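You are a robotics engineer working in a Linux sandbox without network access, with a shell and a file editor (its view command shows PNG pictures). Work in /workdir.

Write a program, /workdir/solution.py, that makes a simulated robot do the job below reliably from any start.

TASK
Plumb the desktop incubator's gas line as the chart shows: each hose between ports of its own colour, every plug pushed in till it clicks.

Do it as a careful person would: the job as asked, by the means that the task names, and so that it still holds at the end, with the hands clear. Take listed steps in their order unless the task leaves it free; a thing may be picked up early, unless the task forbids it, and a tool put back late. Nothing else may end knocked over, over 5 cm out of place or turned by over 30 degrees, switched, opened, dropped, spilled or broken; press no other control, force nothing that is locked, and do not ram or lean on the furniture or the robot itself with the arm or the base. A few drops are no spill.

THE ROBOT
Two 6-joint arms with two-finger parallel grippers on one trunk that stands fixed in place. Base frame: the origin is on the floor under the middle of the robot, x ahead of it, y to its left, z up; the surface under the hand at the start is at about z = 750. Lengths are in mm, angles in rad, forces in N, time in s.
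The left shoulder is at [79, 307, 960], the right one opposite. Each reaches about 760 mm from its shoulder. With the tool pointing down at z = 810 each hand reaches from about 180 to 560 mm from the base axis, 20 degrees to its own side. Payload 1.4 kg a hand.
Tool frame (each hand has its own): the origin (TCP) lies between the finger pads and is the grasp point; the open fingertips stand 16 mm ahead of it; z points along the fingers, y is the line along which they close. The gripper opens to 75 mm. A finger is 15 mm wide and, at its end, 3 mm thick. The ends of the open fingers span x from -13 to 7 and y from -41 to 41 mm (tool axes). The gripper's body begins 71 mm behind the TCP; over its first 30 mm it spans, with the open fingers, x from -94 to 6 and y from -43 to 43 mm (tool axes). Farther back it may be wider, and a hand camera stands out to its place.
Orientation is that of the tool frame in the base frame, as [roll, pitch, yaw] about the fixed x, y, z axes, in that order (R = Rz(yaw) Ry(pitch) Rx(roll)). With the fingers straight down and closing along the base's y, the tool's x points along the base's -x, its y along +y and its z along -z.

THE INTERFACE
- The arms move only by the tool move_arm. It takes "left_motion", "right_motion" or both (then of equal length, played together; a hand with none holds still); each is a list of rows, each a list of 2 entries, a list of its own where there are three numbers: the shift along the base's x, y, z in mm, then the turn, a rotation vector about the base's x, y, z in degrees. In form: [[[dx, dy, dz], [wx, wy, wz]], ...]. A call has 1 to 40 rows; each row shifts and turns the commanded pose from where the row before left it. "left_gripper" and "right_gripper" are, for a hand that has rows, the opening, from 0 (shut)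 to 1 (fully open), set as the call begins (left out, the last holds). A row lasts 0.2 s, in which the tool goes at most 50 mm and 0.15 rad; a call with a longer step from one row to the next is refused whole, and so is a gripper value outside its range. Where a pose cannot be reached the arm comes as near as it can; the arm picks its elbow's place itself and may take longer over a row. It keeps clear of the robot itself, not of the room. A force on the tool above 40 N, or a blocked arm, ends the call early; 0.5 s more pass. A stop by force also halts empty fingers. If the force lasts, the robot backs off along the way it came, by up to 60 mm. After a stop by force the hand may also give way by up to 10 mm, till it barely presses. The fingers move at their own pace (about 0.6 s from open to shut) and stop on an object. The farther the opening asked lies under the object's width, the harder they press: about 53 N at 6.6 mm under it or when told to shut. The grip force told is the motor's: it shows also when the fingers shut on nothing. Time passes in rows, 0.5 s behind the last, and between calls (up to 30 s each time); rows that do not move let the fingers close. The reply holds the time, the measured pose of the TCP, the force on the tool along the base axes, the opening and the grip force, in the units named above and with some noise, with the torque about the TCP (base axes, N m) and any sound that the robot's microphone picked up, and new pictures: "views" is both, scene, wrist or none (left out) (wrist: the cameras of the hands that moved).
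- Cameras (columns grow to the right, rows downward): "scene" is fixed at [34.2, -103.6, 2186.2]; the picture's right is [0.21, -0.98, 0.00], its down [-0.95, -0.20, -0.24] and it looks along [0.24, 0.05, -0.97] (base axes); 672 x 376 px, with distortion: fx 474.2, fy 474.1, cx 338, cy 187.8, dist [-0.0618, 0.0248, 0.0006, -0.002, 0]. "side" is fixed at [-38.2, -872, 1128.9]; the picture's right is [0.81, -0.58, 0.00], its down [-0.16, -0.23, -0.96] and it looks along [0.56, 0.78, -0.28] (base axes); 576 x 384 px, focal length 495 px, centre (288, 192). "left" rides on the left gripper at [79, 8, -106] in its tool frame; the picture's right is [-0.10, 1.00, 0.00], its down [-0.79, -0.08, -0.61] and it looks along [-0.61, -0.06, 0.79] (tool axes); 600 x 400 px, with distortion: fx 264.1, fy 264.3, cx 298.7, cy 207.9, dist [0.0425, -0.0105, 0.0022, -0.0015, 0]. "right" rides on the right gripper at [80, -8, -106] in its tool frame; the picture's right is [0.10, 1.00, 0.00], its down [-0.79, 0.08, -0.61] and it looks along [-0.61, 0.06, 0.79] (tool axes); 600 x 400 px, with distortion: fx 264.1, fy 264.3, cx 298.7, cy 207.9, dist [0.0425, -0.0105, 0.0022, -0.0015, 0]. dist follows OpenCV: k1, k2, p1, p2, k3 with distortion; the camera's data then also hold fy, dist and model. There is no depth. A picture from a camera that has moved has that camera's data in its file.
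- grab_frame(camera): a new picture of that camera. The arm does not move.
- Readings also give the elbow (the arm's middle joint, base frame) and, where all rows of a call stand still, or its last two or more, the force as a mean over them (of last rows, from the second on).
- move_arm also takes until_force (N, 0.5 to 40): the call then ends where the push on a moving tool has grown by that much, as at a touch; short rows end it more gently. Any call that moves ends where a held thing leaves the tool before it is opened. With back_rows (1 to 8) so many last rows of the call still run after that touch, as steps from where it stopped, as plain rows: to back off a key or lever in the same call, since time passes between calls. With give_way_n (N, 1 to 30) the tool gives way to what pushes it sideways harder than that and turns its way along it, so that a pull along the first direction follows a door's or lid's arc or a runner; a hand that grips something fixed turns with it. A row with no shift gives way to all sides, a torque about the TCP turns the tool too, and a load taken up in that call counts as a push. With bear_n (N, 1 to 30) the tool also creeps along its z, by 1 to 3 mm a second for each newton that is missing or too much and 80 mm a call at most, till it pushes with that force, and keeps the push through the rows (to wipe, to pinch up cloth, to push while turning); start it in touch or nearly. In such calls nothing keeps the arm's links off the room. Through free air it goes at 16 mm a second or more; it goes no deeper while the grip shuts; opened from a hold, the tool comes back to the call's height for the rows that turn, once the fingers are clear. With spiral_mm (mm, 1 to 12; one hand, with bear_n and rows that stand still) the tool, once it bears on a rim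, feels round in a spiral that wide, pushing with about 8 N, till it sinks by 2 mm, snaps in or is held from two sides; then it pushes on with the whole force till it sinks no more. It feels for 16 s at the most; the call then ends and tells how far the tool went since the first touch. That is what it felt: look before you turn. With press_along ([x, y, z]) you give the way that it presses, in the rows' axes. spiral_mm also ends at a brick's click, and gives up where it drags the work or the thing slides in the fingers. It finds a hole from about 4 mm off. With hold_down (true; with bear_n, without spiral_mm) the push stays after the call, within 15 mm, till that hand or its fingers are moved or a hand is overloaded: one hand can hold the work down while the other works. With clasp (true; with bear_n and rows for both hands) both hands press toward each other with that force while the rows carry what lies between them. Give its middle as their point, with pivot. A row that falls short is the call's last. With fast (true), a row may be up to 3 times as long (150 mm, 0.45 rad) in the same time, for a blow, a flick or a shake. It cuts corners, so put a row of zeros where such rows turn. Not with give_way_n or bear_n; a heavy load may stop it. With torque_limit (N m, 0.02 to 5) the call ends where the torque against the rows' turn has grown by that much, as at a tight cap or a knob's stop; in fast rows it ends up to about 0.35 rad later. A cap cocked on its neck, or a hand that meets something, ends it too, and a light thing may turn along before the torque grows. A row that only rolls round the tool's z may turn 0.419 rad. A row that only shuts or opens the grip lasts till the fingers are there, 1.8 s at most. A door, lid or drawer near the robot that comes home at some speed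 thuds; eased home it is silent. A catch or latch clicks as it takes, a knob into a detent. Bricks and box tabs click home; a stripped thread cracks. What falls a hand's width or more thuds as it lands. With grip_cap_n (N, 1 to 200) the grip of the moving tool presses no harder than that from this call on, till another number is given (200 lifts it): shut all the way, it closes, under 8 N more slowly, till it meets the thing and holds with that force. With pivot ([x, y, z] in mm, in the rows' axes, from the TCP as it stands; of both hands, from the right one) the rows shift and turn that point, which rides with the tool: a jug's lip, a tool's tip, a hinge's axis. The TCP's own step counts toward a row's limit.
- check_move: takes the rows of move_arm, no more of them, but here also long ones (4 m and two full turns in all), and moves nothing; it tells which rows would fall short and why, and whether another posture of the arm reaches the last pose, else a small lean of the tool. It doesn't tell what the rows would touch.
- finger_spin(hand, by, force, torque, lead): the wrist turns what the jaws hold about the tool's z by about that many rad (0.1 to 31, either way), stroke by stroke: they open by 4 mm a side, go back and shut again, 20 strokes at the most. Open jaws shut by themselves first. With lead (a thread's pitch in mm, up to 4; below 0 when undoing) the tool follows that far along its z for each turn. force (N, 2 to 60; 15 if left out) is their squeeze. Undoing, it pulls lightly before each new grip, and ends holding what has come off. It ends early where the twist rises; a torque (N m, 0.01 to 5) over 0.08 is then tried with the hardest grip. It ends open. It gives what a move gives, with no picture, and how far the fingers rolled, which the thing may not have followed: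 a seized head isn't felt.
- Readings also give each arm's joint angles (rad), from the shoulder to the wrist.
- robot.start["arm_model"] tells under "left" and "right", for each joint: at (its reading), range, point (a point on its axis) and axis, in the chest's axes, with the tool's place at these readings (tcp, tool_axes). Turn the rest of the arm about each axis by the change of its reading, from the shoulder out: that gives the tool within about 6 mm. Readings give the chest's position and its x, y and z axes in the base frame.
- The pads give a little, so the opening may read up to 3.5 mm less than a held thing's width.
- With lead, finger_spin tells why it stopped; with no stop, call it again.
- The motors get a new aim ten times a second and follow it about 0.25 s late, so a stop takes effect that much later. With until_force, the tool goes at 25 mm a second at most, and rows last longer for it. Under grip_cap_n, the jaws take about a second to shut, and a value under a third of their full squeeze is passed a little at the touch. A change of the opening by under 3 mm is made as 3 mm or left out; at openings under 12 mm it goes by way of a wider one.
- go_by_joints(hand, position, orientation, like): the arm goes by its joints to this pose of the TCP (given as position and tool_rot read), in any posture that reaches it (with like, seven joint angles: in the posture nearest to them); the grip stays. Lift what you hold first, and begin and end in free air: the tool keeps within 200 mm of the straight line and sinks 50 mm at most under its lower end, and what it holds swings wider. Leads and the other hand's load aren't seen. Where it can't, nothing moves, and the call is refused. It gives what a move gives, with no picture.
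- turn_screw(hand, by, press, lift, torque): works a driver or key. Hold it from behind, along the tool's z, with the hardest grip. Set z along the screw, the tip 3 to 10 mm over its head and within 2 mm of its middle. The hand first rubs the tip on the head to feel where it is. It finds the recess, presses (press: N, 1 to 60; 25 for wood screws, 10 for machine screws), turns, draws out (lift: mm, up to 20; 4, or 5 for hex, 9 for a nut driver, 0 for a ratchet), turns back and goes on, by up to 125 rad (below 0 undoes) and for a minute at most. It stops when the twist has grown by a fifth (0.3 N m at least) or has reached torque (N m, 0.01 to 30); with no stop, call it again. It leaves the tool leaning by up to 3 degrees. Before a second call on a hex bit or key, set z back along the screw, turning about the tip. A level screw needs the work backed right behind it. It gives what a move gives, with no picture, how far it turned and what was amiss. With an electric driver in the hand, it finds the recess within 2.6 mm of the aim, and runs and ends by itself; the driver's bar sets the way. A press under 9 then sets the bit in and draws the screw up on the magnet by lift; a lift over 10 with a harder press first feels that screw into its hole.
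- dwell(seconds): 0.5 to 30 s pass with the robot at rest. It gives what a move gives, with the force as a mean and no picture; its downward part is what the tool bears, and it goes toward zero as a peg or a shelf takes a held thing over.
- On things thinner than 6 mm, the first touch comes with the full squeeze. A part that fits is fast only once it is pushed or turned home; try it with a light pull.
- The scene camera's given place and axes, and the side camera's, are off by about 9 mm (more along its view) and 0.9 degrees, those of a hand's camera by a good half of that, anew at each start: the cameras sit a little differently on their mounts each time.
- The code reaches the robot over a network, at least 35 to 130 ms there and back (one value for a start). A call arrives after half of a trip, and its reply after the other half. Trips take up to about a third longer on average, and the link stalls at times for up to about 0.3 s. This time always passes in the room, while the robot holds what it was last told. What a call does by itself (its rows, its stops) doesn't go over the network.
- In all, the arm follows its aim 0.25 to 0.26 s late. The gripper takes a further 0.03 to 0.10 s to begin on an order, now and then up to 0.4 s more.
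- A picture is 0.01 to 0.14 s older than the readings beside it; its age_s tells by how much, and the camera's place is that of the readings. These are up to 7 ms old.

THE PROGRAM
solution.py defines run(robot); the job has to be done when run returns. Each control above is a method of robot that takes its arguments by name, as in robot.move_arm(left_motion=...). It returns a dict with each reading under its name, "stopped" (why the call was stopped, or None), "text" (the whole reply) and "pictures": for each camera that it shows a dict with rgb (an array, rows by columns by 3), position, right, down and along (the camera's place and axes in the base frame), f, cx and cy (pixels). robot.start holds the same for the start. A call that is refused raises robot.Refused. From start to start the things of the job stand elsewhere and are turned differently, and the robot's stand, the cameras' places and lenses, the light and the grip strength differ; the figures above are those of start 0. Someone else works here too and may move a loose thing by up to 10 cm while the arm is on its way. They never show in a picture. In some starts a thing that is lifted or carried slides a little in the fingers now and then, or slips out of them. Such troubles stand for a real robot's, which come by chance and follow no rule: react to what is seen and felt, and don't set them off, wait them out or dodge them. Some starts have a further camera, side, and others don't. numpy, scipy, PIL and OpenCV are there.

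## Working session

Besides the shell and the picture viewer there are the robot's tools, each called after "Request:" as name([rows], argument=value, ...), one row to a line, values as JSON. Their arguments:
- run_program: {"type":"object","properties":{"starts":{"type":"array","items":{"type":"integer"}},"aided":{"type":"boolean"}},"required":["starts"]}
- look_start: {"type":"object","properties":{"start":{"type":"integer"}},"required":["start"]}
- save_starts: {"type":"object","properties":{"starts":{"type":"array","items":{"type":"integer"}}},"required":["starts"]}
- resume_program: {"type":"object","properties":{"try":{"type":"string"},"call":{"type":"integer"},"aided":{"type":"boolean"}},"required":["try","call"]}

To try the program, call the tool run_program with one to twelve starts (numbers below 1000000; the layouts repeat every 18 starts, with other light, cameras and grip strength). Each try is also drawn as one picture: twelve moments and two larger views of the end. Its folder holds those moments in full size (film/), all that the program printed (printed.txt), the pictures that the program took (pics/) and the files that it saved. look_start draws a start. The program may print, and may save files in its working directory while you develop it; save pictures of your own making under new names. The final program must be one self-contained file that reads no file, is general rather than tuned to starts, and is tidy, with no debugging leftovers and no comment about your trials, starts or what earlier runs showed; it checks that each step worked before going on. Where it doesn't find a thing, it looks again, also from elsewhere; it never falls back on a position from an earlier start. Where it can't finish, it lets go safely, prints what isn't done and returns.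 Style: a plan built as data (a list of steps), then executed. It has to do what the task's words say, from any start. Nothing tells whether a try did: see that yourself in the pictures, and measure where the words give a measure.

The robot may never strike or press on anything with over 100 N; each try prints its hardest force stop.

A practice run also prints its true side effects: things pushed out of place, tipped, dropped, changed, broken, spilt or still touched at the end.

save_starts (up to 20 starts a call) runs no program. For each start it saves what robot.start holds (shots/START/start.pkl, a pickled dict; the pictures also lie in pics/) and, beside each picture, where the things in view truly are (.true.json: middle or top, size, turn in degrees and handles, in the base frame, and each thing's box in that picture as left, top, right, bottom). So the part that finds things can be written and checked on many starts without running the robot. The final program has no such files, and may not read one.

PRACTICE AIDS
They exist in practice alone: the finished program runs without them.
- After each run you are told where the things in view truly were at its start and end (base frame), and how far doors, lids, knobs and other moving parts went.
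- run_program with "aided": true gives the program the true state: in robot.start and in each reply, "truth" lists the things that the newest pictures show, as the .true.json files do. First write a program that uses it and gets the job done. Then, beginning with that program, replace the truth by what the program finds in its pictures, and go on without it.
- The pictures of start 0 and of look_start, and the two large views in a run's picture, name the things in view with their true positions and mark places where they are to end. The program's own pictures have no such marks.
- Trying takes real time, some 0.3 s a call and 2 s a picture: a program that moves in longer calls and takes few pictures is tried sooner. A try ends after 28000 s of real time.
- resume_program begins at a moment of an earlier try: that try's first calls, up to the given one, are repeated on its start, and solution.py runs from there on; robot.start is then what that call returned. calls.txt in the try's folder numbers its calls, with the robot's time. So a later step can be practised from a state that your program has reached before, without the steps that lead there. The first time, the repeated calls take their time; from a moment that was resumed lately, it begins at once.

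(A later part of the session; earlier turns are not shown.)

```bash
cd /workdir && cat src/a_motion.py src/b_view.py
```

```text
from dataclasses import dataclass, replace
from functools import cache, cached_property, reduce
from itertools import combinations

import cv2
import numpy as np
from scipy import linalg, ndimage, spatial
from scipy.spatial.transform import Rotation

# ---------------------------------------------------------------- arms
# Lengths in mm, angles in rad, base frame unless said otherwise.

JOINTS = [0, 1, 3, 4, 5, 6]                            # the six that move
STIFFNESS = np.array([80, 80, 80, 10, 10, 10.0])       # N m / rad of the joint servos
FRICTION = np.array([6, 20, 16, 14, 14, 12]) * 1e-3    # lag at which a joint slides
STAND = np.array([150, 413, 855.0])                    # front, half width and top of the robot's stand
HAND_BALLS = np.array([[83, 0, -120, 31], [-48, 0, -67, 84], [-33, 0, -23, 70], [-17, 0, -156, 56.0]])   # tool frame
X, Y, Z = np.eye(3)


def turn(rotvec):
    return cv2.Rodrigues(np.asarray(rotvec, float))[0]


def rotvec(matrix):
    return Rotation.from_matrix(matrix).as_rotvec()


def along(heading):
    return np.array([np.cos(heading), np.sin(heading), 0.0])


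def flat(point):
    """A point seen from above, as a complex number."""
    return point[..., 0] + 1j * point[..., 1]


def raised(place, height):
    return np.stack([place.real, place.imag, height + 0 * place.real], -1)


def wrap(angle):
    return (angle + np.pi) % (2 * np.pi) - np.pi


def tool(heading, lean):
    """Tool axes with the fingers leaning from straight down toward a heading."""
    return turn(Z * heading) @ turn(-Y * lean) @ np.diag([-1.0, 1.0, -1.0])


class Chain:
    """Kinematics of one arm."""

    def __init__(self, start, side):
        model, chest = start["arm_model"][side], np.array(start["chest position"])
        self.rest = np.array(model["at"])[JOINTS]
        self.limits = np.array(model["range"])[JOINTS]
        self.points = np.array(model["point"])[JOINTS] + chest
        axes = np.array(model["axis"])[JOINTS]
        self.axes = axes / np.linalg.norm(axes, axis=1, keepdims=True)
        self.tcp = np.array(model["tcp"]) + chest
        self.frame = Rotation.from_matrix(np.array(model["tool_axes"]).T).as_matrix()

    def walk(self, q):
        """Position and axes of the tool; a point on each joint's axis, and the axes."""
        rot, shift, axes, points = np.eye(3), np.zeros(3), [], []
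        for axis, point, angle in zip(self.axes, self.points, q - self.rest):
            axes.append(rot @ axis)
            points.append(rot @ point + shift)
            step = turn(axis * angle)
            shift, rot = shift + rot @ (point - step @ point), rot @ step
        return rot @ self.tcp + shift, rot @ self.frame, np.array(points), np.array(axes)

    def forward(self, q):
        """Position, axes and Jacobian of the tool."""
        position, frame, points, axes = self.walk(q)
        return position, frame, np.vstack([np.cross(axes, position - points).T, axes.T])

    def clearance(self, q):
        """How far the hand stays from the robot's stand, its shoulder and its upper arm."""
        position, frame, points, _ = self.walk(q)
        centres = position + HAND_BALLS[:, :3] @ frame.T
        limb = np.r_[np.linspace(points[0] - 60 * Z, points[0] + 40 * Z, 4), np.linspace(points[1], points[2], 9)]
        return np.min(np.minimum(np.linalg.norm(np.maximum(np.abs(centres) - STAND, 0), axis=1),
                                 spatial.distance.cdist(centres, limb).min(1) - 35) - HAND_BALLS[:, 3])

    def inverse(self, position, frame, q):
        """Joint angles near q for a pose, or None if it is out of reach."""
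        for _ in range(40):
            p, rot, jacobian = self.forward(q)
            step = np.linalg.lstsq(jacobian, np.r_[position - p, rotvec(frame @ rot.T)], rcond=None)[0]
            size = np.abs(step).max()
            q = q + step * min(1.0, 0.3 / max(size, 1e-9))
            if size < 1e-5:
                return q
        return None


# ---------------------------------------------------------------- the equipment

TABLE, PORT_HEIGHT, PLUG_HEIGHT, DISC_RADIUS = 750.0, 790.0, 758.0, 12.5
DEVICES = [  # left to right: name, width, port pitch, ports
    ("gas", 70, 0, {"OUT": "black"}),
    ("filter", 110, 56, {"IN": "black", "OUT": "black"}),
    ("splitter", 190, 47, {"IN": "black", "TEST": "yellow", "A": "blue", "B": "green"}),
    ("gas check", 70, 0, {"IN": "yellow"}),
    ("humidifier A", 96, 48, {"IN": "blue", "OUT": "blue"}),
    ("humidifier B", 96, 48, {"IN": "green", "OUT": "green"}),
    ("incubator", 200, 80, {"A": "blue", "B": "green"}),
]
PORTS = [f"{name} {label}" for name, _, _, ports in DEVICES for label in ports]
PORT_COLOURS = [colour for *_, ports in DEVICES for colour in ports.values()]
CHART = [("gas OUT", "filter IN"), ("filter OUT", "splitter IN"), ("splitter TEST", "gas check IN"),
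         ("splitter A", "humidifier A IN"), ("splitter B", "humidifier B IN"),
         ("humidifier A OUT", "incubator A"), ("humidifier B OUT", "incubator B")]
LINES = [(PORTS.index(left), PORTS.index(right)) for left, right in CHART]
MATE = {a: b for line in LINES for a, b in (line, line[::-1])}
FINGER = np.array([[8, 0, 17], [8, 4, 17], [-4, 0, 15], [8, 25, -55], [8, 25, -71], [-65, 0, -71.0]])


# ---------------------------------------------------------------- pictures

class View:
    """A hand camera's picture, with the camera's place and axes."""

    def __init__(self, reply, side, q):
        picture = reply["pictures"][side]
        self.side, self.q, self.gap = side, q, reply[f"{side}_finger_gap"]
        self.rgb = picture["rgb"].astype(np.float32)
        self.focal = np.array([picture["f"], picture.get("fy", picture["f"])])
        self.centre = np.array([picture["cx"], picture["cy"]])
        self.distortion = picture.get("dist", np.zeros(5))
        hand = Rotation.from_euler("xyz", reply[f"{side}_tool_rot"]).as_matrix()
        axes = np.array([picture["right"], picture["down"], picture["along"]]).T
        self.mount = (hand.T @ (picture["position"] - np.array(reply[f"{side}_position"])),
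                      Rotation.from_matrix(hand.T @ axes).as_matrix())
        self.seen, self.pixels = [], np.zeros((0, 2))   # ports found, and where
        self.place = self.axes = self.free = None

    def project(self, points, place=None, axes=None):
        place, axes = (self.place, self.axes) if place is None else (place, axes)
        local = (points - place) @ axes
        flat = np.clip(local[..., :2] / np.maximum(local[..., 2:], 1.0), -1.5, 1.5)
        x, y = flat[..., 0], flat[..., 1]
        k1, k2, p1, p2, k3 = self.distortion
        r = x * x + y * y
        gain = 1 + r * (k1 + r * (k2 + r * k3))
        bent = np.stack([x * gain + 2 * p1 * x * y + p2 * (r + 2 * x * x),
                         y * gain + 2 * p2 * x * y + p1 * (r + 2 * y * y)], -1)
        return bent * self.focal + self.centre

    def sample(self, image, points):
        """An image's values where a 2-d array of points shows; 0 outside."""
        return cv2.remap(image, self.project(points).astype(np.float32), None, cv2.INTER_LINEAR)

    def mask_fingers(self, mount):
        """Sets free: 1 where the gripper does not hide the scene."""
        free = np.ones(self.rgb.shape[:2], np.uint8)
        for sign in (1, -1):
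            outline = self.project((FINGER + Y * self.gap / 2) * [1, sign, 1], *mount)
            cv2.fillConvexPoly(free, cv2.convexHull(outline.round().astype(np.int32)), 0)
        free[int(self.project(np.array([8, 0, -55.0]), *mount)[1]):] = 0
        self.free = cv2.erode(free, np.ones((7, 7)), borderValue=0).astype(np.float32)

    def balance(self):
        """Scales the colours so that the bare table is white at level 1."""
        x, y = np.mgrid[260:490:6, -480:400:6]
        points = np.stack([x, y, np.full(x.shape, TABLE)], -1).astype(float)
        table = self.sample(self.rgb, points)[self.sample(self.free, points) > 0.99]
        if len(table) < 50:
            table = self.rgb[self.free > 0]
        level = table.min(1)
        low, high = np.percentile(level, [50, 90])
        self.rgb = self.rgb / np.maximum(table[(level >= low) & (level <= high)].mean(0), 1e-3)


def fingertips(views, mount):
    """Pixels of the two fingertips; in the brightest of several pictures only they stay dark."""
    grey = np.max([view.rgb.max(2) / np.percentile(view.rgb, 80) for view in views], 0)
    found = {}
    for sign in (1, -1):
        tip = np.array([7, sign * (views[0].gap / 2 + 2), 16])
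        left, top = views[0].project(tip, *mount).astype(int) - 30
        patch = cv2.resize(grey[top:top + 75, left:left + 61], None, fx=4, fy=4, interpolation=cv2.INTER_CUBIC)
        level = (np.percentile(patch[-40:], 20) + np.median(patch[:100])) / 2
        labels, count = ndimage.label(ndimage.binary_opening(patch < level, np.ones((7, 7))))
        if count and labels[-1].any():
            rows, columns = np.nonzero(labels == np.bincount(labels[-1][labels[-1] > 0]).argmax())
            end = rows < rows.min() + 12
            if rows.min() > 0 and 40 < end.sum() < 400:
                found[tuple(tip)] = (np.array([columns[end].mean() + 0.5, rows.min()]) / 4 - 0.5) + [left, top]
    return found


def colour_scores(rgb):
    """How far balanced colours lean toward each hose's; about 1 on a hose, 0 on the table."""
    r, g, b = np.moveaxis(rgb, -1, 0)
    top = rgb.max(-1) + 0.08
    return {"yellow": (np.minimum(r, 1.2 * g) - b) / top / 0.6,
            "blue": np.minimum(b - r, 2.5 * (b - g)) / top / 0.5,
            "green": np.minimum(g - r, 2.0 * (g - b)) / top / 0.45,
            "black": (0.62 - rgb.max(-1)) / 0.35}


def disc_candidates(view, face):
    """Pixels and colours of what looks like a port's disc on the devices' fronts."""
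    z, y = np.mgrid[PORT_HEIGHT - 90:PORT_HEIGHT + 90, -750:750]
    points = face(y, z)
    image, free = view.sample(view.rgb, points), view.sample(view.free, points)
    radius = np.hypot(*np.mgrid[-19:20, -19:20])

    def ring(values, inner, outer):
        kernel = ((radius >= inner) & (radius <= outer)).astype(np.float32)
        return cv2.filter2D(values, -1, kernel / kernel.sum())

    disc, rim = ring(image, 5.5, 9.5), ring(image, 15, 17.5)
    spread = (ring(image ** 2, 5.5, 9.5) - disc ** 2 + ring(image ** 2, 15, 17.5) - rim ** 2).sum(2)
    score = np.linalg.norm(disc - rim, axis=2) / np.sqrt(np.maximum(spread, 0) + 0.003)
    score[(ring(free, 0, 16) < 0.97) | (disc.sum(2) > rim.sum(2))] = 0
    peaks = np.argwhere((score == ndimage.maximum_filter(score, 25)) & (score > 1.2))
    found = []
    for row, column in sorted(peaks, key=lambda peak: -score[tuple(peak)])[:25]:
        scores = colour_scores(disc[row, column])
        colour = max(("yellow", "blue", "green"), key=scores.get)
        found.append((view.project(points[row, column]), colour if scores[colour] > 0.4 else "black"))
    return found


def fit_disc(view, centre, across, plugged):
    """Pixel of the middle of a port's disc, from its outline near where it is expected."""
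    angles = np.linspace(0, 2 * np.pi, 48, endpoint=False)
    spokes = np.outer(np.cos(angles), across) + np.outer(np.sin(angles), Z)
    radii = np.arange(6.0, 19.1, 0.25)
    sight = (view.place - centre) / np.linalg.norm(view.place - centre)
    facing = abs(sight @ np.cross(across, Z))
    if np.linalg.norm(view.place - centre) > 750 * facing:
        return None
    clear = np.ones(len(angles), bool)
    if plugged:
        away = np.array([sight @ across, sight @ Z])
        clear = np.c_[np.cos(angles), np.sin(angles)] @ away > -0.15 * np.linalg.norm(away)
    for reach in (4.0, 2.0, 1.5):
        points = centre + spokes[:, None] * radii[:, None]
        usable = clear & (view.sample(view.free, points)[:, 16:38].min(1) > 0.99)
        if usable.sum() < 20:
            return None
        lines = view.sample(view.rgb, points)[usable]
        contrast = np.median(lines[:, 36:44].mean(1) - lines[:, 10:18].mean(1), 0)
        if np.linalg.norm(contrast) < 0.08:
            return None
        slope = ndimage.gaussian_filter1d(lines @ contrast / (contrast @ contrast), 3, axis=1, order=1)
        index = np.where(np.abs(radii - DISC_RADIUS) <= reach, slope, -1).argmax(1)
        before, peak, after = (slope[np.arange(len(index)), index + k] for k in (-1, 0, 1))
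        edge = radii[index] + 0.125 * np.clip((after - before) / np.maximum(2 * peak - before - after, 1e-6), -2, 2)
        design = np.c_[np.cos(angles), np.sin(angles), np.ones(len(angles))][usable]
        weight = strong = (peak > 0.03) * 1.0
        for _ in range(5):
            fit = np.linalg.solve((design.T * weight) @ design + np.diag([0.01, 0.01, 4]),
                                  (design.T * weight) @ (edge - DISC_RADIUS))
            miss = edge - DISC_RADIUS - design @ fit
            weight = strong / (1 + (miss / 0.5) ** 2)
        centre = centre + fit[0] * across + fit[1] * Z
    good = (strong * (np.abs(miss) < 0.7)).sum()
    return view.project(centre) if good >= max(18, 0.7 * usable.sum()) and abs(fit[2]) < 1.2 else None


# ---------------------------------------------------------------- calibration

class Calibration:
    """Least-squares estimate of the ports' places together with each arm's reading errors.

    Unknowns: the fronts' x and slant and the ports' y; then for each arm six joint
    offsets, three joint sags, and the shift and turn of its camera's mount; then
    x and y of each mark. Marks are plugs that several pictures of the survey show.
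    """

    ROW, ARM = 2 + len(PORTS), 15
    PLAY = np.array([1.5, 2, 2, 3, 3, 3]) * 1e-3    # the joints' scatter from picture to picture

    def __init__(self, chains):
        self.chains, self.views, self.tips, self.plugged = chains, [], [], set()
        self.edges = np.array([400.0, 700.0, 700.0])
        places, device, edge = [], [], 430.0
        for index, (_, width, pitch, ports) in enumerate(DEVICES):
            places += [edge - width / 2 + pitch * ((len(ports) - 1) / 2 - k) for k in range(len(ports))]
            device += [index] * len(ports)
            edge -= width + 13
        self.prior = np.r_[525, 0, places, ([0] * 6 + [0, -0.003, -0.017] + [0] * 6) * 2]
        arm = [0.015] * 3 + [0.045] * 3 + [0.008] * 3 + [4] * 3 + [0.01] * 3
        self.spread = np.diag(np.r_[35, 0.05, [0.4] * len(PORTS), arm, arm] ** 2)
        self.spread[2:self.ROW, 2:self.ROW] += 70 ** 2 + 6 ** 2 * np.minimum.outer(device, device)
        self.state, self.weight = self.prior.copy(), np.linalg.inv(self.spread)

    def block(self, side):
        return self.ROW + self.ARM * (side == "right")

    def face(self, y, z):
        return np.stack([self.state[0] - self.state[1] * y, y, z + 0 * y], -1)

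    def port(self, index):
        return self.face(self.state[2 + np.asarray(index)], PORT_HEIGHT)

    def room(self, points):
        """How far points lie before the devices' fronts."""
        return self.state[0] - self.state[1] * points[..., 1] - points[..., 0]

    def inside(self, points):
        """How far points lie within the table's front, left and right edges."""
        aside = points[..., 1] + self.heading * self.room(points)
        return np.minimum(self.edges[0] - self.room(points), np.minimum(self.edges[1] - aside, self.edges[2] + aside))

    def find_edges(self, views):
        """The table ends where the pictures show it dark along a whole line."""
        room, aside = np.mgrid[20:401:2, -700:701:2]
        points = self.face(aside, TABLE) - room[..., None] * along(self.heading)
        free = np.array([view.sample(view.free, points) > 0.99 for view in views])
        dark = free & np.array([view.sample(view.rgb, points).max(2) < 0.6 for view in views])
        for k, (outward, least) in enumerate(((room, 270), (aside, self.port(0)[1]), (-aside, -self.port(len(PORTS) - 1)[1]))):
            band = (outward > least) & ((room < 270) if k else (np.abs(aside) < 350))
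            darks, seen = (np.bincount(outward[band], mask.sum(0)[band]) for mask in (dark, free))
            self.edges[k] = min(np.nonzero((darks > 0.5 * seen) & (seen > 50))[0], default=self.edges[k])

    def point(self, index):
        """Place of a port or, counting on from the ports, of a mark; and its slope to the unknowns."""
        slope = np.zeros((3, len(self.state)))
        if index < len(PORTS):
            slope[0, :2], slope[:2, 2 + index] = (1, -self.state[2 + index]), (-self.heading, 1)
            return self.port(index), slope
        at = self.ROW + 2 * self.ARM + 2 * (index - len(PORTS))
        slope[:2, at:at + 2] = np.eye(2)
        return np.r_[self.state[at:at + 2], PLUG_HEIGHT], slope

    def add_mark(self, sightings):
        """Adds a plug that was seen in several pictures: [(view, place)]."""
        index = len(PORTS) + (len(self.state) - self.ROW - 2 * self.ARM) // 2
        place = np.mean([place[:2] for _, place in sightings], 0)
        self.state, self.prior = np.r_[self.state, place], np.r_[self.prior, place]
        self.weight = linalg.block_diag(self.weight, np.eye(2) / 50 ** 2)
        for view, place in sightings:
            view.seen, view.pixels = view.seen + [index], np.vstack([view.pixels.reshape(-1, 2), view.project(place)])

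    @property
    def heading(self):
        return self.state[1]

    def sag(self, side, q):
        return np.eye(6)[:, 1:4] * (self.chains[side].forward(q)[2][2, 1:4] / 1000)

    def offsets(self, side, q):
        """True joint angles less their readings."""
        at = self.block(side)
        return self.state[at:at + 6] + self.sag(side, q) @ self.state[at + 6:at + 9]

    def mount(self, view):
        at = self.block(view.side) + 9
        return view.mount[0] + self.state[at:at + 3], turn(self.state[at + 3:at + 6]) @ view.mount[1]

    def camera(self, view, play=0):
        """The camera's place and axes, and their slope to the arm's unknowns."""
        position, frame, jacobian = self.chains[view.side].forward(view.q + self.offsets(view.side, view.q) + play)
        place, axes = self.mount(view)
        jacobian[:3] += np.cross(jacobian[3:].T, frame @ place).T
        slope = np.c_[jacobian, jacobian @ self.sag(view.side, view.q), np.kron(np.eye(2), frame)]
        return position + frame @ place, frame @ axes, slope

    @staticmethod
    def image_slope(view, points, place, axes):
        """Pixels of points, and their slope to a shift and a turn of the camera."""
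        pixels = view.project(points, place, axes).ravel()
        moved = [view.project(points, place + 1e-3 * unit, axes).ravel() for unit in (X, Y, Z)]
        moved += [view.project(points, place, turn(1e-5 * unit) @ axes).ravel() for unit in (X, Y, Z)]
        return pixels, (np.array(moved) - pixels).T / np.repeat([1e-3, 1e-5], 3)

    def predict(self, view, ports):
        """Pixels of ports, their slope to the unknowns and to the play, and their own scatter."""
        place, axes, arm = self.camera(view)
        points, motion = (np.array(part) for part in zip(*map(self.point, ports)))
        pixels, slope = self.image_slope(view, points, place, axes)
        design, at = -(slope[:, :3].reshape(-1, 2, 3) @ motion).reshape(len(pixels), -1), self.block(view.side)
        design[:, at:at + self.ARM] = slope @ arm
        play = design[:, at:at + 6] * self.PLAY
        noise = np.where(np.repeat(ports, 2) < len(PORTS), 0.4, 1.0)
        return pixels, design, play, play @ play.T + np.diag(noise ** 2)

    def solve(self, rounds=2):
        for _ in range(rounds):
            normal, pull = self.weight.copy(), self.weight @ (self.prior - self.state)
            for view in self.views:
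                if view.seen:
                    pixels, design, _, scatter = self.predict(view, view.seen)
                    gain, miss = np.linalg.solve(scatter, design).T, view.pixels.ravel() - pixels
                    gain /= max(1.0, miss @ np.linalg.solve(scatter, miss) / len(miss) / 4) ** 0.5
                    normal, pull = normal + gain @ design, pull + gain @ miss
            for view, tip, pixel in self.tips:
                pixels, slope = self.image_slope(view, tip, *self.mount(view))
                at = slice(self.block(view.side) + 9, self.block(view.side) + 15)
                gain = slope.T / np.array([0.5, 1.0]) ** 2
                normal[at, at] += gain @ slope
                pull[at] += gain @ (pixel - pixels)
            self.spread = np.linalg.inv(normal)
            self.state = self.state + self.spread @ pull

    def add_fingertips(self, views):
        found = fingertips(views, self.mount(views[0]))
        self.tips += [(views[0], np.array(tip), pixel) for tip, pixel in found.items()]
        self.solve()
        return len(found) == 2

    def pose(self, view):
        """Sets the view's place, with the joints' play in that picture, and returns the play."""
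        play = np.zeros(6)
        if view.seen:
            pixels, _, slope, scatter = self.predict(view, view.seen)
            play = self.PLAY * (slope.T @ np.linalg.solve(scatter, view.pixels.ravel() - pixels))
        view.place, view.axes, _ = self.camera(view, play)
        return play

    def expect(self, view):
        pixels, design, _, scatter = self.predict(view, np.arange(len(PORTS)))
        return pixels, design @ self.spread @ design.T + scatter

    def recognise(self, view):
        """The largest set of discs in the picture that agrees with the row: {port: pixel}."""
        candidates = disc_candidates(view, self.face)
        pairs = [(port, k) for port in range(len(PORTS)) for k, (_, colour) in enumerate(candidates)
                 if colour == PORT_COLOURS[port]]
        start, best = self.expect(view), (0, {})
        for first in pairs:
            (mean, spread), chosen, merit, options = start, {}, 0, [first]
            while options:
                rated = []
                for port, k in options:
                    at = slice(2 * port, 2 * port + 2)
                    miss, scatter = candidates[k][0] - mean[at], spread[at, at] + 2.0 ** 2 * np.eye(2)
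                    distance = miss @ np.linalg.solve(scatter, miss)
                    if distance < 14:
                        rated.append((distance + np.log(np.linalg.det(scatter)), port, k, at, miss, scatter))
                if not rated:
                    break
                cost, port, k, at, miss, scatter = min(rated, key=lambda entry: entry[0])
                gain = spread[:, at] @ np.linalg.inv(scatter)
                mean, spread = mean + gain @ miss, spread - gain @ spread[at]
                chosen[port], merit = k, merit + 25 - cost
                options = [(p, j) for p, j in pairs if p not in chosen and j not in chosen.values()]
            best = max(best, (merit, chosen), key=lambda entry: entry[0])
        return {port: candidates[k][0] for port, k in best[1].items()}

    def register(self, view, learn=True):
        """Places a picture by the ports that it shows, and learns from it; returns the joints' play."""
        self.pose(view)
        view.mask_fingers(self.mount(view))
        view.balance()
        self.views += [view] * learn
        pixels, spread = self.expect(view)
        inside = np.all((pixels.reshape(-1, 2) > 0) & (pixels.reshape(-1, 2) < view.free.shape[::-1]), 1)
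        if learn and inside.any() and np.median(np.diag(spread).reshape(-1, 2).sum(1)[inside]) > 4.0 ** 2:
            found = self.recognise(view)
            if len(found) < 4:
                return self.pose(view)
            view.seen, view.pixels = list(found), np.array(list(found.values()))
            self.solve(5)
        for _ in range(2):
            self.pose(view)
            found = {port: fit_disc(view, self.port(port), along(self.heading + np.pi / 2), port in self.plugged)
                     for port in range(len(PORTS))}
            view.seen, view.pixels = [port for port in found if found[port] is not None], np.zeros((0, 2))
            while view.seen:
                view.pixels = np.array([found[port] for port in view.seen])
                pixels, design, _, scatter = self.predict(view, view.seen)
                weight = np.linalg.inv(scatter + design @ self.spread @ design.T)
                odd = np.abs(weight @ (view.pixels.ravel() - pixels)) / np.sqrt(np.diag(weight))
                if odd.max() < 4.5:
                    break
                del view.seen[odd.argmax() // 2]
                view.pixels = np.delete(view.pixels, odd.argmax() // 2, 0)
        self.solve(2 * learn)
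        return self.pose(view)
```

```bash
cd /workdir && cat src/c_plugs.py src/c_scene.py
```

```text
# ---------------------------------------------------------------- plugs

COLOURS = ["black", "yellow", "blue", "green"]
PLUG_RADIUS, PLUG_TIP, PLUG_TAIL = 8.0, 27.0, 20.0     # tip and tail: from the middle of its body
SIGHT = 520.0                                          # how far a hand camera makes out a hose
SURE, LIKELY, FAINT = 0.74, 0.58, 0.35                 # scores of a plug's outline


@dataclass(eq=False)
class Plug:
    colour: str
    place: np.ndarray
    heading: float
    score: float = 1.0
    port: int | None = None         # the port that it sits in
    dip: float = 0.0                # its nose dips where its hose lies on another

    @property
    def tail(self):
        return self.place - PLUG_TAIL * along(self.heading)


def hose_images(view):
    """How much each pixel looks like hose (0 to 1), with a channel for each colour."""
    light = cv2.blur(cv2.dilate(view.rgb.min(2), np.ones((61, 61))), (41, 41))
    scores = colour_scores(view.rgb / np.maximum(light, 0.3)[..., None])
    scores["black"] -= 1.5 * np.maximum(0, np.max([scores[c] for c in ("yellow", "blue", "green")], 0) - 0.25)
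    scores["black"] -= np.maximum(0, cv2.dilate(cv2.blur(scores["black"] * view.free, (3, 3)), np.ones((15, 15))) - 1.05)   # shadows
    return cv2.merge([np.clip(1.6 * scores[colour] - 0.3, 0, 1) * view.free for colour in COLOURS])


def plug_height(dip):
    """Height of the middle of a plug that rests on its collar with its nose dipped by an angle."""
    return PLUG_HEIGHT + 14 * np.sin(dip)


def outline_scores(view, image, poses, margin, dip=0.0):
    """How well a plug's outline at each pose (x, y, heading) parts its colour from the rest."""
    middle = np.c_[poses[:, :2], np.full(len(poses), plug_height(dip))]
    axis = raised(np.exp(1j * poses[:, 2]) * np.cos(dip), -np.sin(dip))
    sight = view.place - middle
    sight /= np.linalg.norm(sight, axis=1, keepdims=True)
    side = np.cross(axis, sight)
    slant = np.linalg.norm(side, axis=1, keepdims=True)
    side /= slant
    facing = np.cross(side, axis)
    rear, ahead = facing * np.sign((sight * axis).sum(1, keepdims=True)), np.cross(sight, side)
    edges = [(s * axis + k * r * side, k * side) for k in (1, -1)
             for s, r in ((-8, 8), (-4, 8), (0, 8), (4, 8), (8, 8))]
    edges += [(10 * axis + 8 * (np.sin(a) * side + np.cos(a) * facing), ahead) for a in np.linspace(-0.8, 0.8, 6)]
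    edges += [(-10 * axis + 8 * (np.sin(a) * side + np.cos(a) * rear), 0.7 * (np.sign(a) * side - ahead))
              for a in (-1.0, -0.8, 0.8, 1.0)]
    edges += [(s * axis + k * r * side, k * side) for k in (1, -1) for s, r in ((-20, 3.3), (-25, 2.5), (-30, 2.5))]
    points, normals = (np.stack(part, 1) for part in zip(*edges))
    points = points + middle[:, None]
    inside, outside = (view.sample(image, points + k * margin * normals) for k in (-1, 1))
    return (inside - outside * (1 + 0.5 * (inside < outside))).mean(1)


def fit_plug(view, image, colour, guess, dip=0.0):
    """The plug whose outline fits best near a guess (x, y, heading)."""
    pose, steps = np.array(guess, float), np.mgrid[-2:3, -2:3, -2:3].reshape(3, -1).T
    for size, margin in ((1.6, 2.5), (0.8, 2.0), (0.35, 1.6)):
        poses = pose + steps * size * [1, 1, 0.06]
        pose = poses[outline_scores(view, image, poses, margin, dip).argmax()]
    score = outline_scores(view, image, pose[None], 2.2, dip)[0]
    return Plug(colour, np.r_[pose[:2], plug_height(dip)], wrap(pose[2]), score, dip=dip)


def refit_plug(view, plug):
    """A plug as a close look shows it."""
    image, ray = cv2.split(hose_images(view))[COLOURS.index(plug.colour)], view.place - plug.place
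    fits = []
    for dip in np.radians([0, 10, 20]):
        place = plug.place + ray / ray[2] * (plug_height(dip) - plug.place[2])
        fits += [fit_plug(view, image, plug.colour, np.r_[place[:2], plug.heading + swing], dip) for swing in (0, -0.45, 0.45)]
    return max(fits, key=lambda fit: fit.score - 0.15 * fit.dip - 0.1 * abs(wrap(fit.heading - plug.heading)))


def table_grid(step):
    x, y = np.mgrid[120:620:step, -700:700:step]
    return np.stack([x, y, np.full(x.shape, PLUG_HEIGHT)], -1).astype(float)


def find_plugs(view, images, calibration):
    """What looks like a plug lying on the table in a picture."""
    grid, found = table_grid(2), []
    reach = np.linalg.norm(grid - view.place, axis=2)
    usable = (calibration.room(grid) > 6) & (calibration.inside(grid) > 12)
    usable &= (reach < SIGHT) & (reach < 3.2 * (view.place[2] - PLUG_HEIGHT))
    seated = [view.project(calibration.port(port) - 19 * along(calibration.heading)) for port in calibration.plugged]
    turns = np.mgrid[-1:2, -1:2, 0:24].reshape(3, -1).T * [3, 3, np.pi / 12]
    for colour, image, above in zip(COLOURS, cv2.split(images), cv2.split(view.sample(images, grid))):
        thick = cv2.GaussianBlur(above, None, 2.5) * usable
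        for peak in np.argwhere((thick == ndimage.maximum_filter(thick, 5)) & (thick > 0.55)):
            poses = turns + np.r_[grid[tuple(peak)][:2], 0]
            scores = outline_scores(view, image, poses, 3.0)
            if scores.max() > 0.25:
                plug = fit_plug(view, image, colour, poses[scores.argmax()])
                pixel, size = view.project(plug.place), view.focal[0] / np.linalg.norm(plug.place - view.place)
                if plug.score > FAINT and all(np.linalg.norm(pixel - other) > 9 * size for other in seated):
                    found.append(plug)
    return distinct(found)


def distinct(plugs):
    kept = []
    for plug in sorted(plugs, key=lambda plug: -plug.score):
        if all(np.linalg.norm(plug.place - other.place) > 13 for other in kept):
            kept.append(plug)
    return kept


def seated_plug(calibration, port):
    return Plug(PORT_COLOURS[port], calibration.port(port) - 20 * along(calibration.heading), calibration.heading, port=port)


def held_plug(view, mount, middle, axis):
    """Where the plug between the fingers is seen to be, near a guess: its tip, its axis and how well it shows.

    Found from the outlines of its rear face and of its bright collar; all in the tool frame.
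    """
    image, up = np.sqrt(np.maximum(view.rgb, 0)), np.cross(axis, Y)
    shift, aside, rise = np.meshgrid(np.arange(-12, 13, 2.0), np.arange(-1.5, 1.6, 0.5), np.arange(-9, 9.1, 0.4), indexing="ij")
    centres = middle + np.stack([shift, aside, rise], -1).reshape(-1, 1, 3) @ np.array([axis, Y, up])

    def rim(at, radius, angles):
        points = centres + at * axis + radius * (np.outer(np.cos(angles), up) + np.outer(np.sin(angles), Y))
        pixels = view.project(points, *mount).astype(np.float32)
        return cv2.remap(image, pixels, None, cv2.INTER_LINEAR).reshape(*shift.shape, -1, 3) + 1e-3

    own = np.median(rim(-10, 2.5, np.arange(6.0))[(abs(shift) < 1) & (abs(rise) < 2)].reshape(-1, 3), 0)
    low = np.linspace(1.9, 2.7, 7)
    inside, outside = (rim(-10, radius, np.r_[np.linspace(-1, 1, 9), low, -low]) for radius in (7, 8.4))
    level = inside.sum(-1, keepdims=True)
    odd = (((inside / level - own / own.sum()) / 0.07) ** 2).sum(-1) + (np.log(level[..., 0] / own.sum()) / 0.45) ** 2
    rear = (np.tanh(np.linalg.norm(inside - outside, axis=-1) / 0.2) * np.exp(-odd / 2)).mean(-1)
    inside, outside = (rim(18, radius, np.linspace(-0.8, 0.8, 11)).min(-1) for radius in (6.2, 7.8))
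    front = np.tanh((inside - outside) / 0.2).mean(-1) - (shift / 20) ** 2 - (aside / 5) ** 2 - (rise / 8) ** 2
    total = 2 * rear[..., None] + front[..., None, :] - ((rise[0, 0, :, None] - rise[0, 0]) / 12) ** 2
    *cell, at_rear, at_front = np.unravel_index(total.argmax(), total.shape)
    axis = turn(Y * np.arctan2(rise[0, 0, at_rear] - rise[0, 0, at_front], 28)) @ axis
    collar = centres.reshape(*shift.shape, 3)[(*cell, at_front)] + 18 * np.cross(Y, up)
    return collar + (PLUG_TIP - 18) * axis, axis, total.max()


# ---------------------------------------------------------------- hoses
# A hose with its plugs is a chain of 22 links; nodes 1 and 21 are the plugs' middles, 2 and 20 their tails.
# It is springy and at rest in a U. Forces are counted in the table's friction on one link.

LINK, HOSE_LENGTH = 20.0, 360.0
NODES = np.arange(23)
BENDING = 5100.0 * np.r_[1000, 2, [1] * 17, 2, 1000]
REST_BEND = np.diff(np.clip((NODES[1:] - 11.5) / 4.5, -0.5, 0.5)) * np.pi
RUBBING = np.r_[3.3, 3.3, [1] * 19, 3.3, 3.3]
SEATED_LIFT, AIRBORNE = 0.45, 13.5      # a port's height as a part of a carry's; links that a carry lifts


@dataclass(eq=False)
class Hose:
    plugs: tuple        # at its first and last node
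    nodes: np.ndarray   # seen from above
    ports: tuple = ()   # where the plugs belong

    @staticmethod
    def between(first, last, way):
        """The hose along a way from one plug's tail to the other's."""
        way = way + (flat(last.tail) - way[-1]) * np.linspace(0, 1, len(way)) ** 8
        middle = np.interp(np.linspace(0, len(way) - 1, 19), np.arange(len(way)), way)
        ends = [flat(plug.tail) + LINK * np.exp(1j * plug.heading) * np.array([1, 2]) for plug in (first, last)]
        return Hose((first, last), np.r_[ends[0][::-1], middle, ends[1]])

    @property
    def seats(self):
        return {plug.port for plug in self.plugs} - {None}

    @property
    def curl(self):
        """1 if it bends to the left on its way from the first plug, else -1."""
        links = np.diff(self.nodes[6:17])
        return np.copysign(1, np.angle(links[1:] / links[:-1]).sum())

    @property
    def looped(self):
        """Whether it crosses itself."""
        links, apart = np.diff(self.nodes), self.nodes[None] - self.nodes[:-1, None]
        sides = (apart / links[:, None]).imag
        parts = np.triu(sides[:, 1:] * sides[:, :-1] < 0, 2) | np.tril(sides[:, 1:] * sides[:, :-1] < 0, -2)
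        return bool((parts & parts.T).any())

    def reversed(self):
        return Hose(self.plugs[::-1], self.nodes[::-1], self.ports[::-1])

    def balls(self, skip=(0, 0)):
        """Balls (x, y, z, radius) that stand for it, but for those between two nodes."""
        at = np.arange(0, 22.1, 0.25)
        at = at[(at < skip[0]) | (at >= skip[1])]
        radius = np.interp(at, [0, 0.5, 1.5, 2, 20, 20.5, 21.5, 22], [5, 8, 8, 2.5, 2.5, 8, 8, 5])
        height = TABLE + radius
        for plug, links in zip(self.plugs, (at, 22 - at)):
            if plug.port is not None:
                height = np.maximum(height, np.interp(links, [3, 11], [PORT_HEIGHT, TABLE]))
                radius = radius + 8 * (links < 2)
        return np.c_[raised(np.interp(at, NODES, self.nodes), height), radius]

    def drag(self, held, stages, calibration):
        """Foresees several ways of carrying the held nodes through stages (place, turn, lift).

        A last stage without lift lets go. Returns the hoses as they end up, and where their nodes rubbed.
        """
        middle, count = self.nodes[held].mean(), len(stages[-1][0])
        stages = [np.array([part + np.zeros(count) for part in stage], complex) for stage in [(middle, 0, 0), *stages]]
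        path = [before + (after - before) * t for before, after in zip(stages, stages[1:])
                for t in np.linspace(0, 1, int(np.abs((after - before).T * [1, 60, 40]).max() / 10) + 2)[1:]]
        nodes, links_off = np.tile(self.nodes, (count, 1)), np.abs(NODES - np.mean(held))
        state = np.c_[nodes[:, 0].real, nodes[:, 0].imag, np.unwrap(np.angle(np.diff(nodes)))]
        bends = np.diff(np.eye(24)[2:], axis=0)
        stiffness, preload = bends.T * BENDING @ bends, bends.T * BENDING @ REST_BEND * self.curl
        seated, rubbed = self.plugs[1].port is not None, []
        for step, (place, swing, lift) in enumerate(path + path[-1:] * 3):
            lift, anchors, pinned = lift[0].real, nodes.copy(), (NODES > 19) & seated
            rubbing = (RUBBING * np.clip(links_off - AIRBORNE * lift ** 0.5, 0.001, 1)
                       * np.clip(21 - NODES - AIRBORNE * SEATED_LIFT ** 0.5, 0.001, 1) ** seated)
            anchors[:, pinned] = self.nodes[pinned]
            if lift or step < len(path):
                anchors[:, held] = place[:, None] + np.outer(np.exp(1j * swing), self.nodes[held] - middle)
                pinned[held] = True
            length = LINK * (1 - 0.14 * lift ** 1.5 * ((links_off[1:] < 10) & (abs(NODES[1:] - 11.5) < 9)))
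            for turn_ in range(8):
                links = length * np.exp(1j * state[:, 2:])
                nodes = np.cumsum(np.c_[flat(state), links], 1)
                slope = np.c_[np.tile([1, 1j], (count, 1)), 1j * links][:, None] * np.tri(23, 24, 1)
                weight = np.where(pinned, 300, rubbing / np.maximum(np.abs(nodes - anchors), 0.05 if turn_ else 3))
                pull = weight * (nodes - anchors) + 3 * ~pinned * np.maximum(0, 7 - calibration.room(raised(nodes, 0)))
                weight = weight + 3 * (calibration.room(raised(nodes, 0)) < 7)
                back = slope.conj().transpose(0, 2, 1)
                state = state - np.linalg.solve(stiffness + (back @ (weight[..., None] * slope)).real,
                                                (state @ stiffness - preload)[..., None] + (back @ pull[..., None]).real)[..., 0]
            rubbed.append(nodes[:, rubbing > 0.5])
        hoses = [replace(self, nodes=row, plugs=tuple(
            replace(plug, place=raised(end[1], plug.place[2]), heading=np.angle(end[0] - end[2]))
            for plug, end in zip(self.plugs, (row, row[::-1])))) for row in nodes]
        return hoses, np.hstack(rubbed)


class Scene:
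    """What several pictures from above show together: the loose plugs and the hoses' ways."""

    def __init__(self, views, calibration):
        self.calibration, self.views = calibration, [(view, hose_images(view)) for view in views]
        self.sightings = [(view, plug) for view, images in self.views for plug in find_plugs(view, images, calibration)]
        self.plugs = distinct([plug for _, plug in self.sightings])
        self.widened = [(view, np.maximum(images, 0.65 * cv2.dilate(images, np.ones((5, 5))))) for view, images in self.views]
        self.costs, self.shown = {}, {}

    def filled(self, points):
        """For a 2-d array of points, how surely hose of each colour is there; nan where unseen.

        One picture has to show that colour there, and all the others some hose, which may hide it.
        """
        most, count = np.zeros((*points.shape[:2], len(COLOURS)), np.float32), np.zeros(points.shape[:2])
        least = most + 1
        for view, images in self.widened:
            ray = points - view.place.astype(np.float32)
            foot = view.place[:2] + ray[..., :2] * ((TABLE - view.place[2]) / ray[..., 2:])
            near = (np.einsum("...i,...i", ray, ray) < SIGHT ** 2) & (self.calibration.room(foot) > 2)
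            if near.any():
                box = ndimage.find_objects(near.astype(np.int8))[0]
                pixels = view.project(points[box]).astype(np.float32)
                seen = near[box] & (cv2.remap(view.free, pixels, None, cv2.INTER_LINEAR) > 0.99)
                values = cv2.remap(images, pixels, None, cv2.INTER_LINEAR)
                np.minimum(values[..., 0], 0.5, out=values[..., 0], where=self.calibration.inside(foot[box]) < 4)   # the floor is dark
                np.maximum(most[box], values, out=most[box], where=seen[..., None])
                np.maximum(values, 0.6 * reduce(np.maximum, cv2.split(values))[..., None], out=values)
                np.minimum(least[box], values, out=least[box], where=seen[..., None])
                count[box] += seen
        return np.where((count > (points[..., 2] > PLUG_HEIGHT))[..., None], np.minimum(least, most), np.nan)

    def plug_shown(self, port):
        """How surely a plug stands out of this port; 1 if the pictures cannot tell."""
        back, aside, up = np.mgrid[26:50:3, -6:7:2, -6:7:2].reshape(3, 8, -1)
        points, channel = self.calibration.port(port) + np.stack([-back, aside, up], -1), COLOURS.index(PORT_COLOURS[port])
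        return np.mean([view.sample(images, points)[..., channel].max(1).mean() for view, images in self.views
                        if view.sample(view.free, points).min() > 0.99 and np.linalg.norm(view.place - points[0, 0]) < SIGHT] or 1)

    @cached_property
    def charts(self):
        """For each colour a top view, 2 mm a cell, of where hose lies or hangs; 0.5 where unseen."""
        layers = reduce(np.fmax, (self.filled((table_grid(2) + Z * up).astype(np.float32)) for up in range(-5, 34, 4)))
        return dict(zip(COLOURS, cv2.split(cv2.GaussianBlur(np.nan_to_num(layers, nan=0.5), None, 0.6))))

    def charted(self, colour, places):
        cell = (places - flat(table_grid(100)[0, 0])) / 2
        return ndimage.map_coordinates(self.charts[colour], [cell.real, cell.imag], order=1, cval=0.5)

    def trace(self, plug, others):
        """The best smooth ways of a hose's length from a plug, to each other plug and to anywhere: (cost, way)."""
        step, bends = 5.0, np.array([-0.36, -0.22, -0.11, -0.04, 0, 0.04, 0.11, 0.22, 0.36])
        ways, heading, cost = np.array([[flat(plug.tail)]]), np.array([plug.heading + np.pi]), np.zeros(1)
        best = [(np.inf, None)] * (len(others) + 1)
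        for length in np.arange(step, HOSE_LENGTH + 40, step):
            heading = (heading[:, None] + bends).ravel()
            place = np.repeat(ways[:, -1], len(bends)) + step * np.exp(1j * heading)
            seen = self.charted(plug.colour, place)
            cost = (cost[:, None] + 5 * bends ** 2).ravel() + 2 * np.maximum(0, 0.8 - seen) ** 2
            order = np.argsort(cost)
            size = np.where(np.abs(seen - 0.5) < 0.02, 3, 1)[:, None]
            cells = (np.round(np.c_[place.real / 2, place.imag / 2, heading / 0.12] / size) * size)[order] @ [1e7, 1e3, 1]
            keep = order[np.sort(np.unique(cells, return_index=True)[1])[:1000]]
            ways, heading, cost = np.c_[ways[keep // len(bends)], place[keep]], heading[keep], cost[keep]
            totals = [cost + np.abs(ways[:, -1] - flat(other.tail)) ** 2 / 25 + 8 * (1 - np.cos(heading - other.heading))
                      for other in others] + [cost]
            for k, total in enumerate(totals):
                rated = total.min() + ((length - HOSE_LENGTH) / 12) ** 2
                if rated < best[k][0]:
                    best[k] = rated, ways[total.argmin()]
        return best

    def hoses(self, colour):
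        """The hoses of a colour that fit the pictures best, each with the ports that it has to join."""
        lines = [line for line in LINES if PORT_COLOURS[line[0]] == colour]
        seated = [seated_plug(self.calibration, port) for line in lines for port in line if port in self.calibration.plugged]
        loose = [plug for plug in self.plugs if plug.colour == colour and self.charted(colour, flat(plug.place[None])) > 0.4]
        loose = loose[:2 * len(lines) - len(seated) + 3] * (len(seated) < 2 * len(lines))
        options = []
        for plug in seated + loose:
            mate = [other for other in seated if other.port == MATE.get(plug.port)]
            others = mate or [other for other in seated + loose if other is not plug
                              and (other.port is None or plug.port is None and MATE[other.port] not in self.calibration.plugged)]
            for other, (cost, way) in zip(others + [None] * (not mate), self.trace(plug, others)):
                if other is None:
                    heading = np.angle(way[-1] - way[-4])
                    other = Plug(colour, raised(way[-1], PLUG_HEIGHT) + PLUG_TAIL * along(heading), heading, 0.0)
                doubt = sum(np.interp(end.score, [0, FAINT, LIKELY, 0.85], [25, 20, 14, 0]) - 200 * (end.port is not None) for end in (plug, other))
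                options.append((cost + doubt, Hose.between(plug, other, way)))

        def misfit(chosen):
            total = sum(cost - 70 for cost, _ in chosen)
            for (_, one), (_, other) in combinations(chosen, 2):
                total += 1000 * bool(set(one.plugs) & set(other.plugs))
                total += 4 * (np.abs(one.nodes[:, None] - flat(other.balls())).min(1) < 5).sum()
            return total

        chosen = min((chosen for count in range(len(lines) + 1) for chosen in combinations(options, count)), key=misfit)
        self.costs[colour] = [round(float(c) + 200 * len(h.seats)) for c, h in chosen]
        hoses = [hose if hose.curl > 0 else hose.reversed() for _, hose in chosen]
        hoses.sort(key=lambda hose: (not hose.seats, -hose.nodes.imag.mean()))
        for hose in hoses:
            line = next((line for line in lines if hose.seats & set(line)), lines[0])
            lines.remove(line)
            hose.ports = line[::-1] if hose.plugs[0].port == line[1] or hose.plugs[1].port == line[0] else line
        return hoses
```

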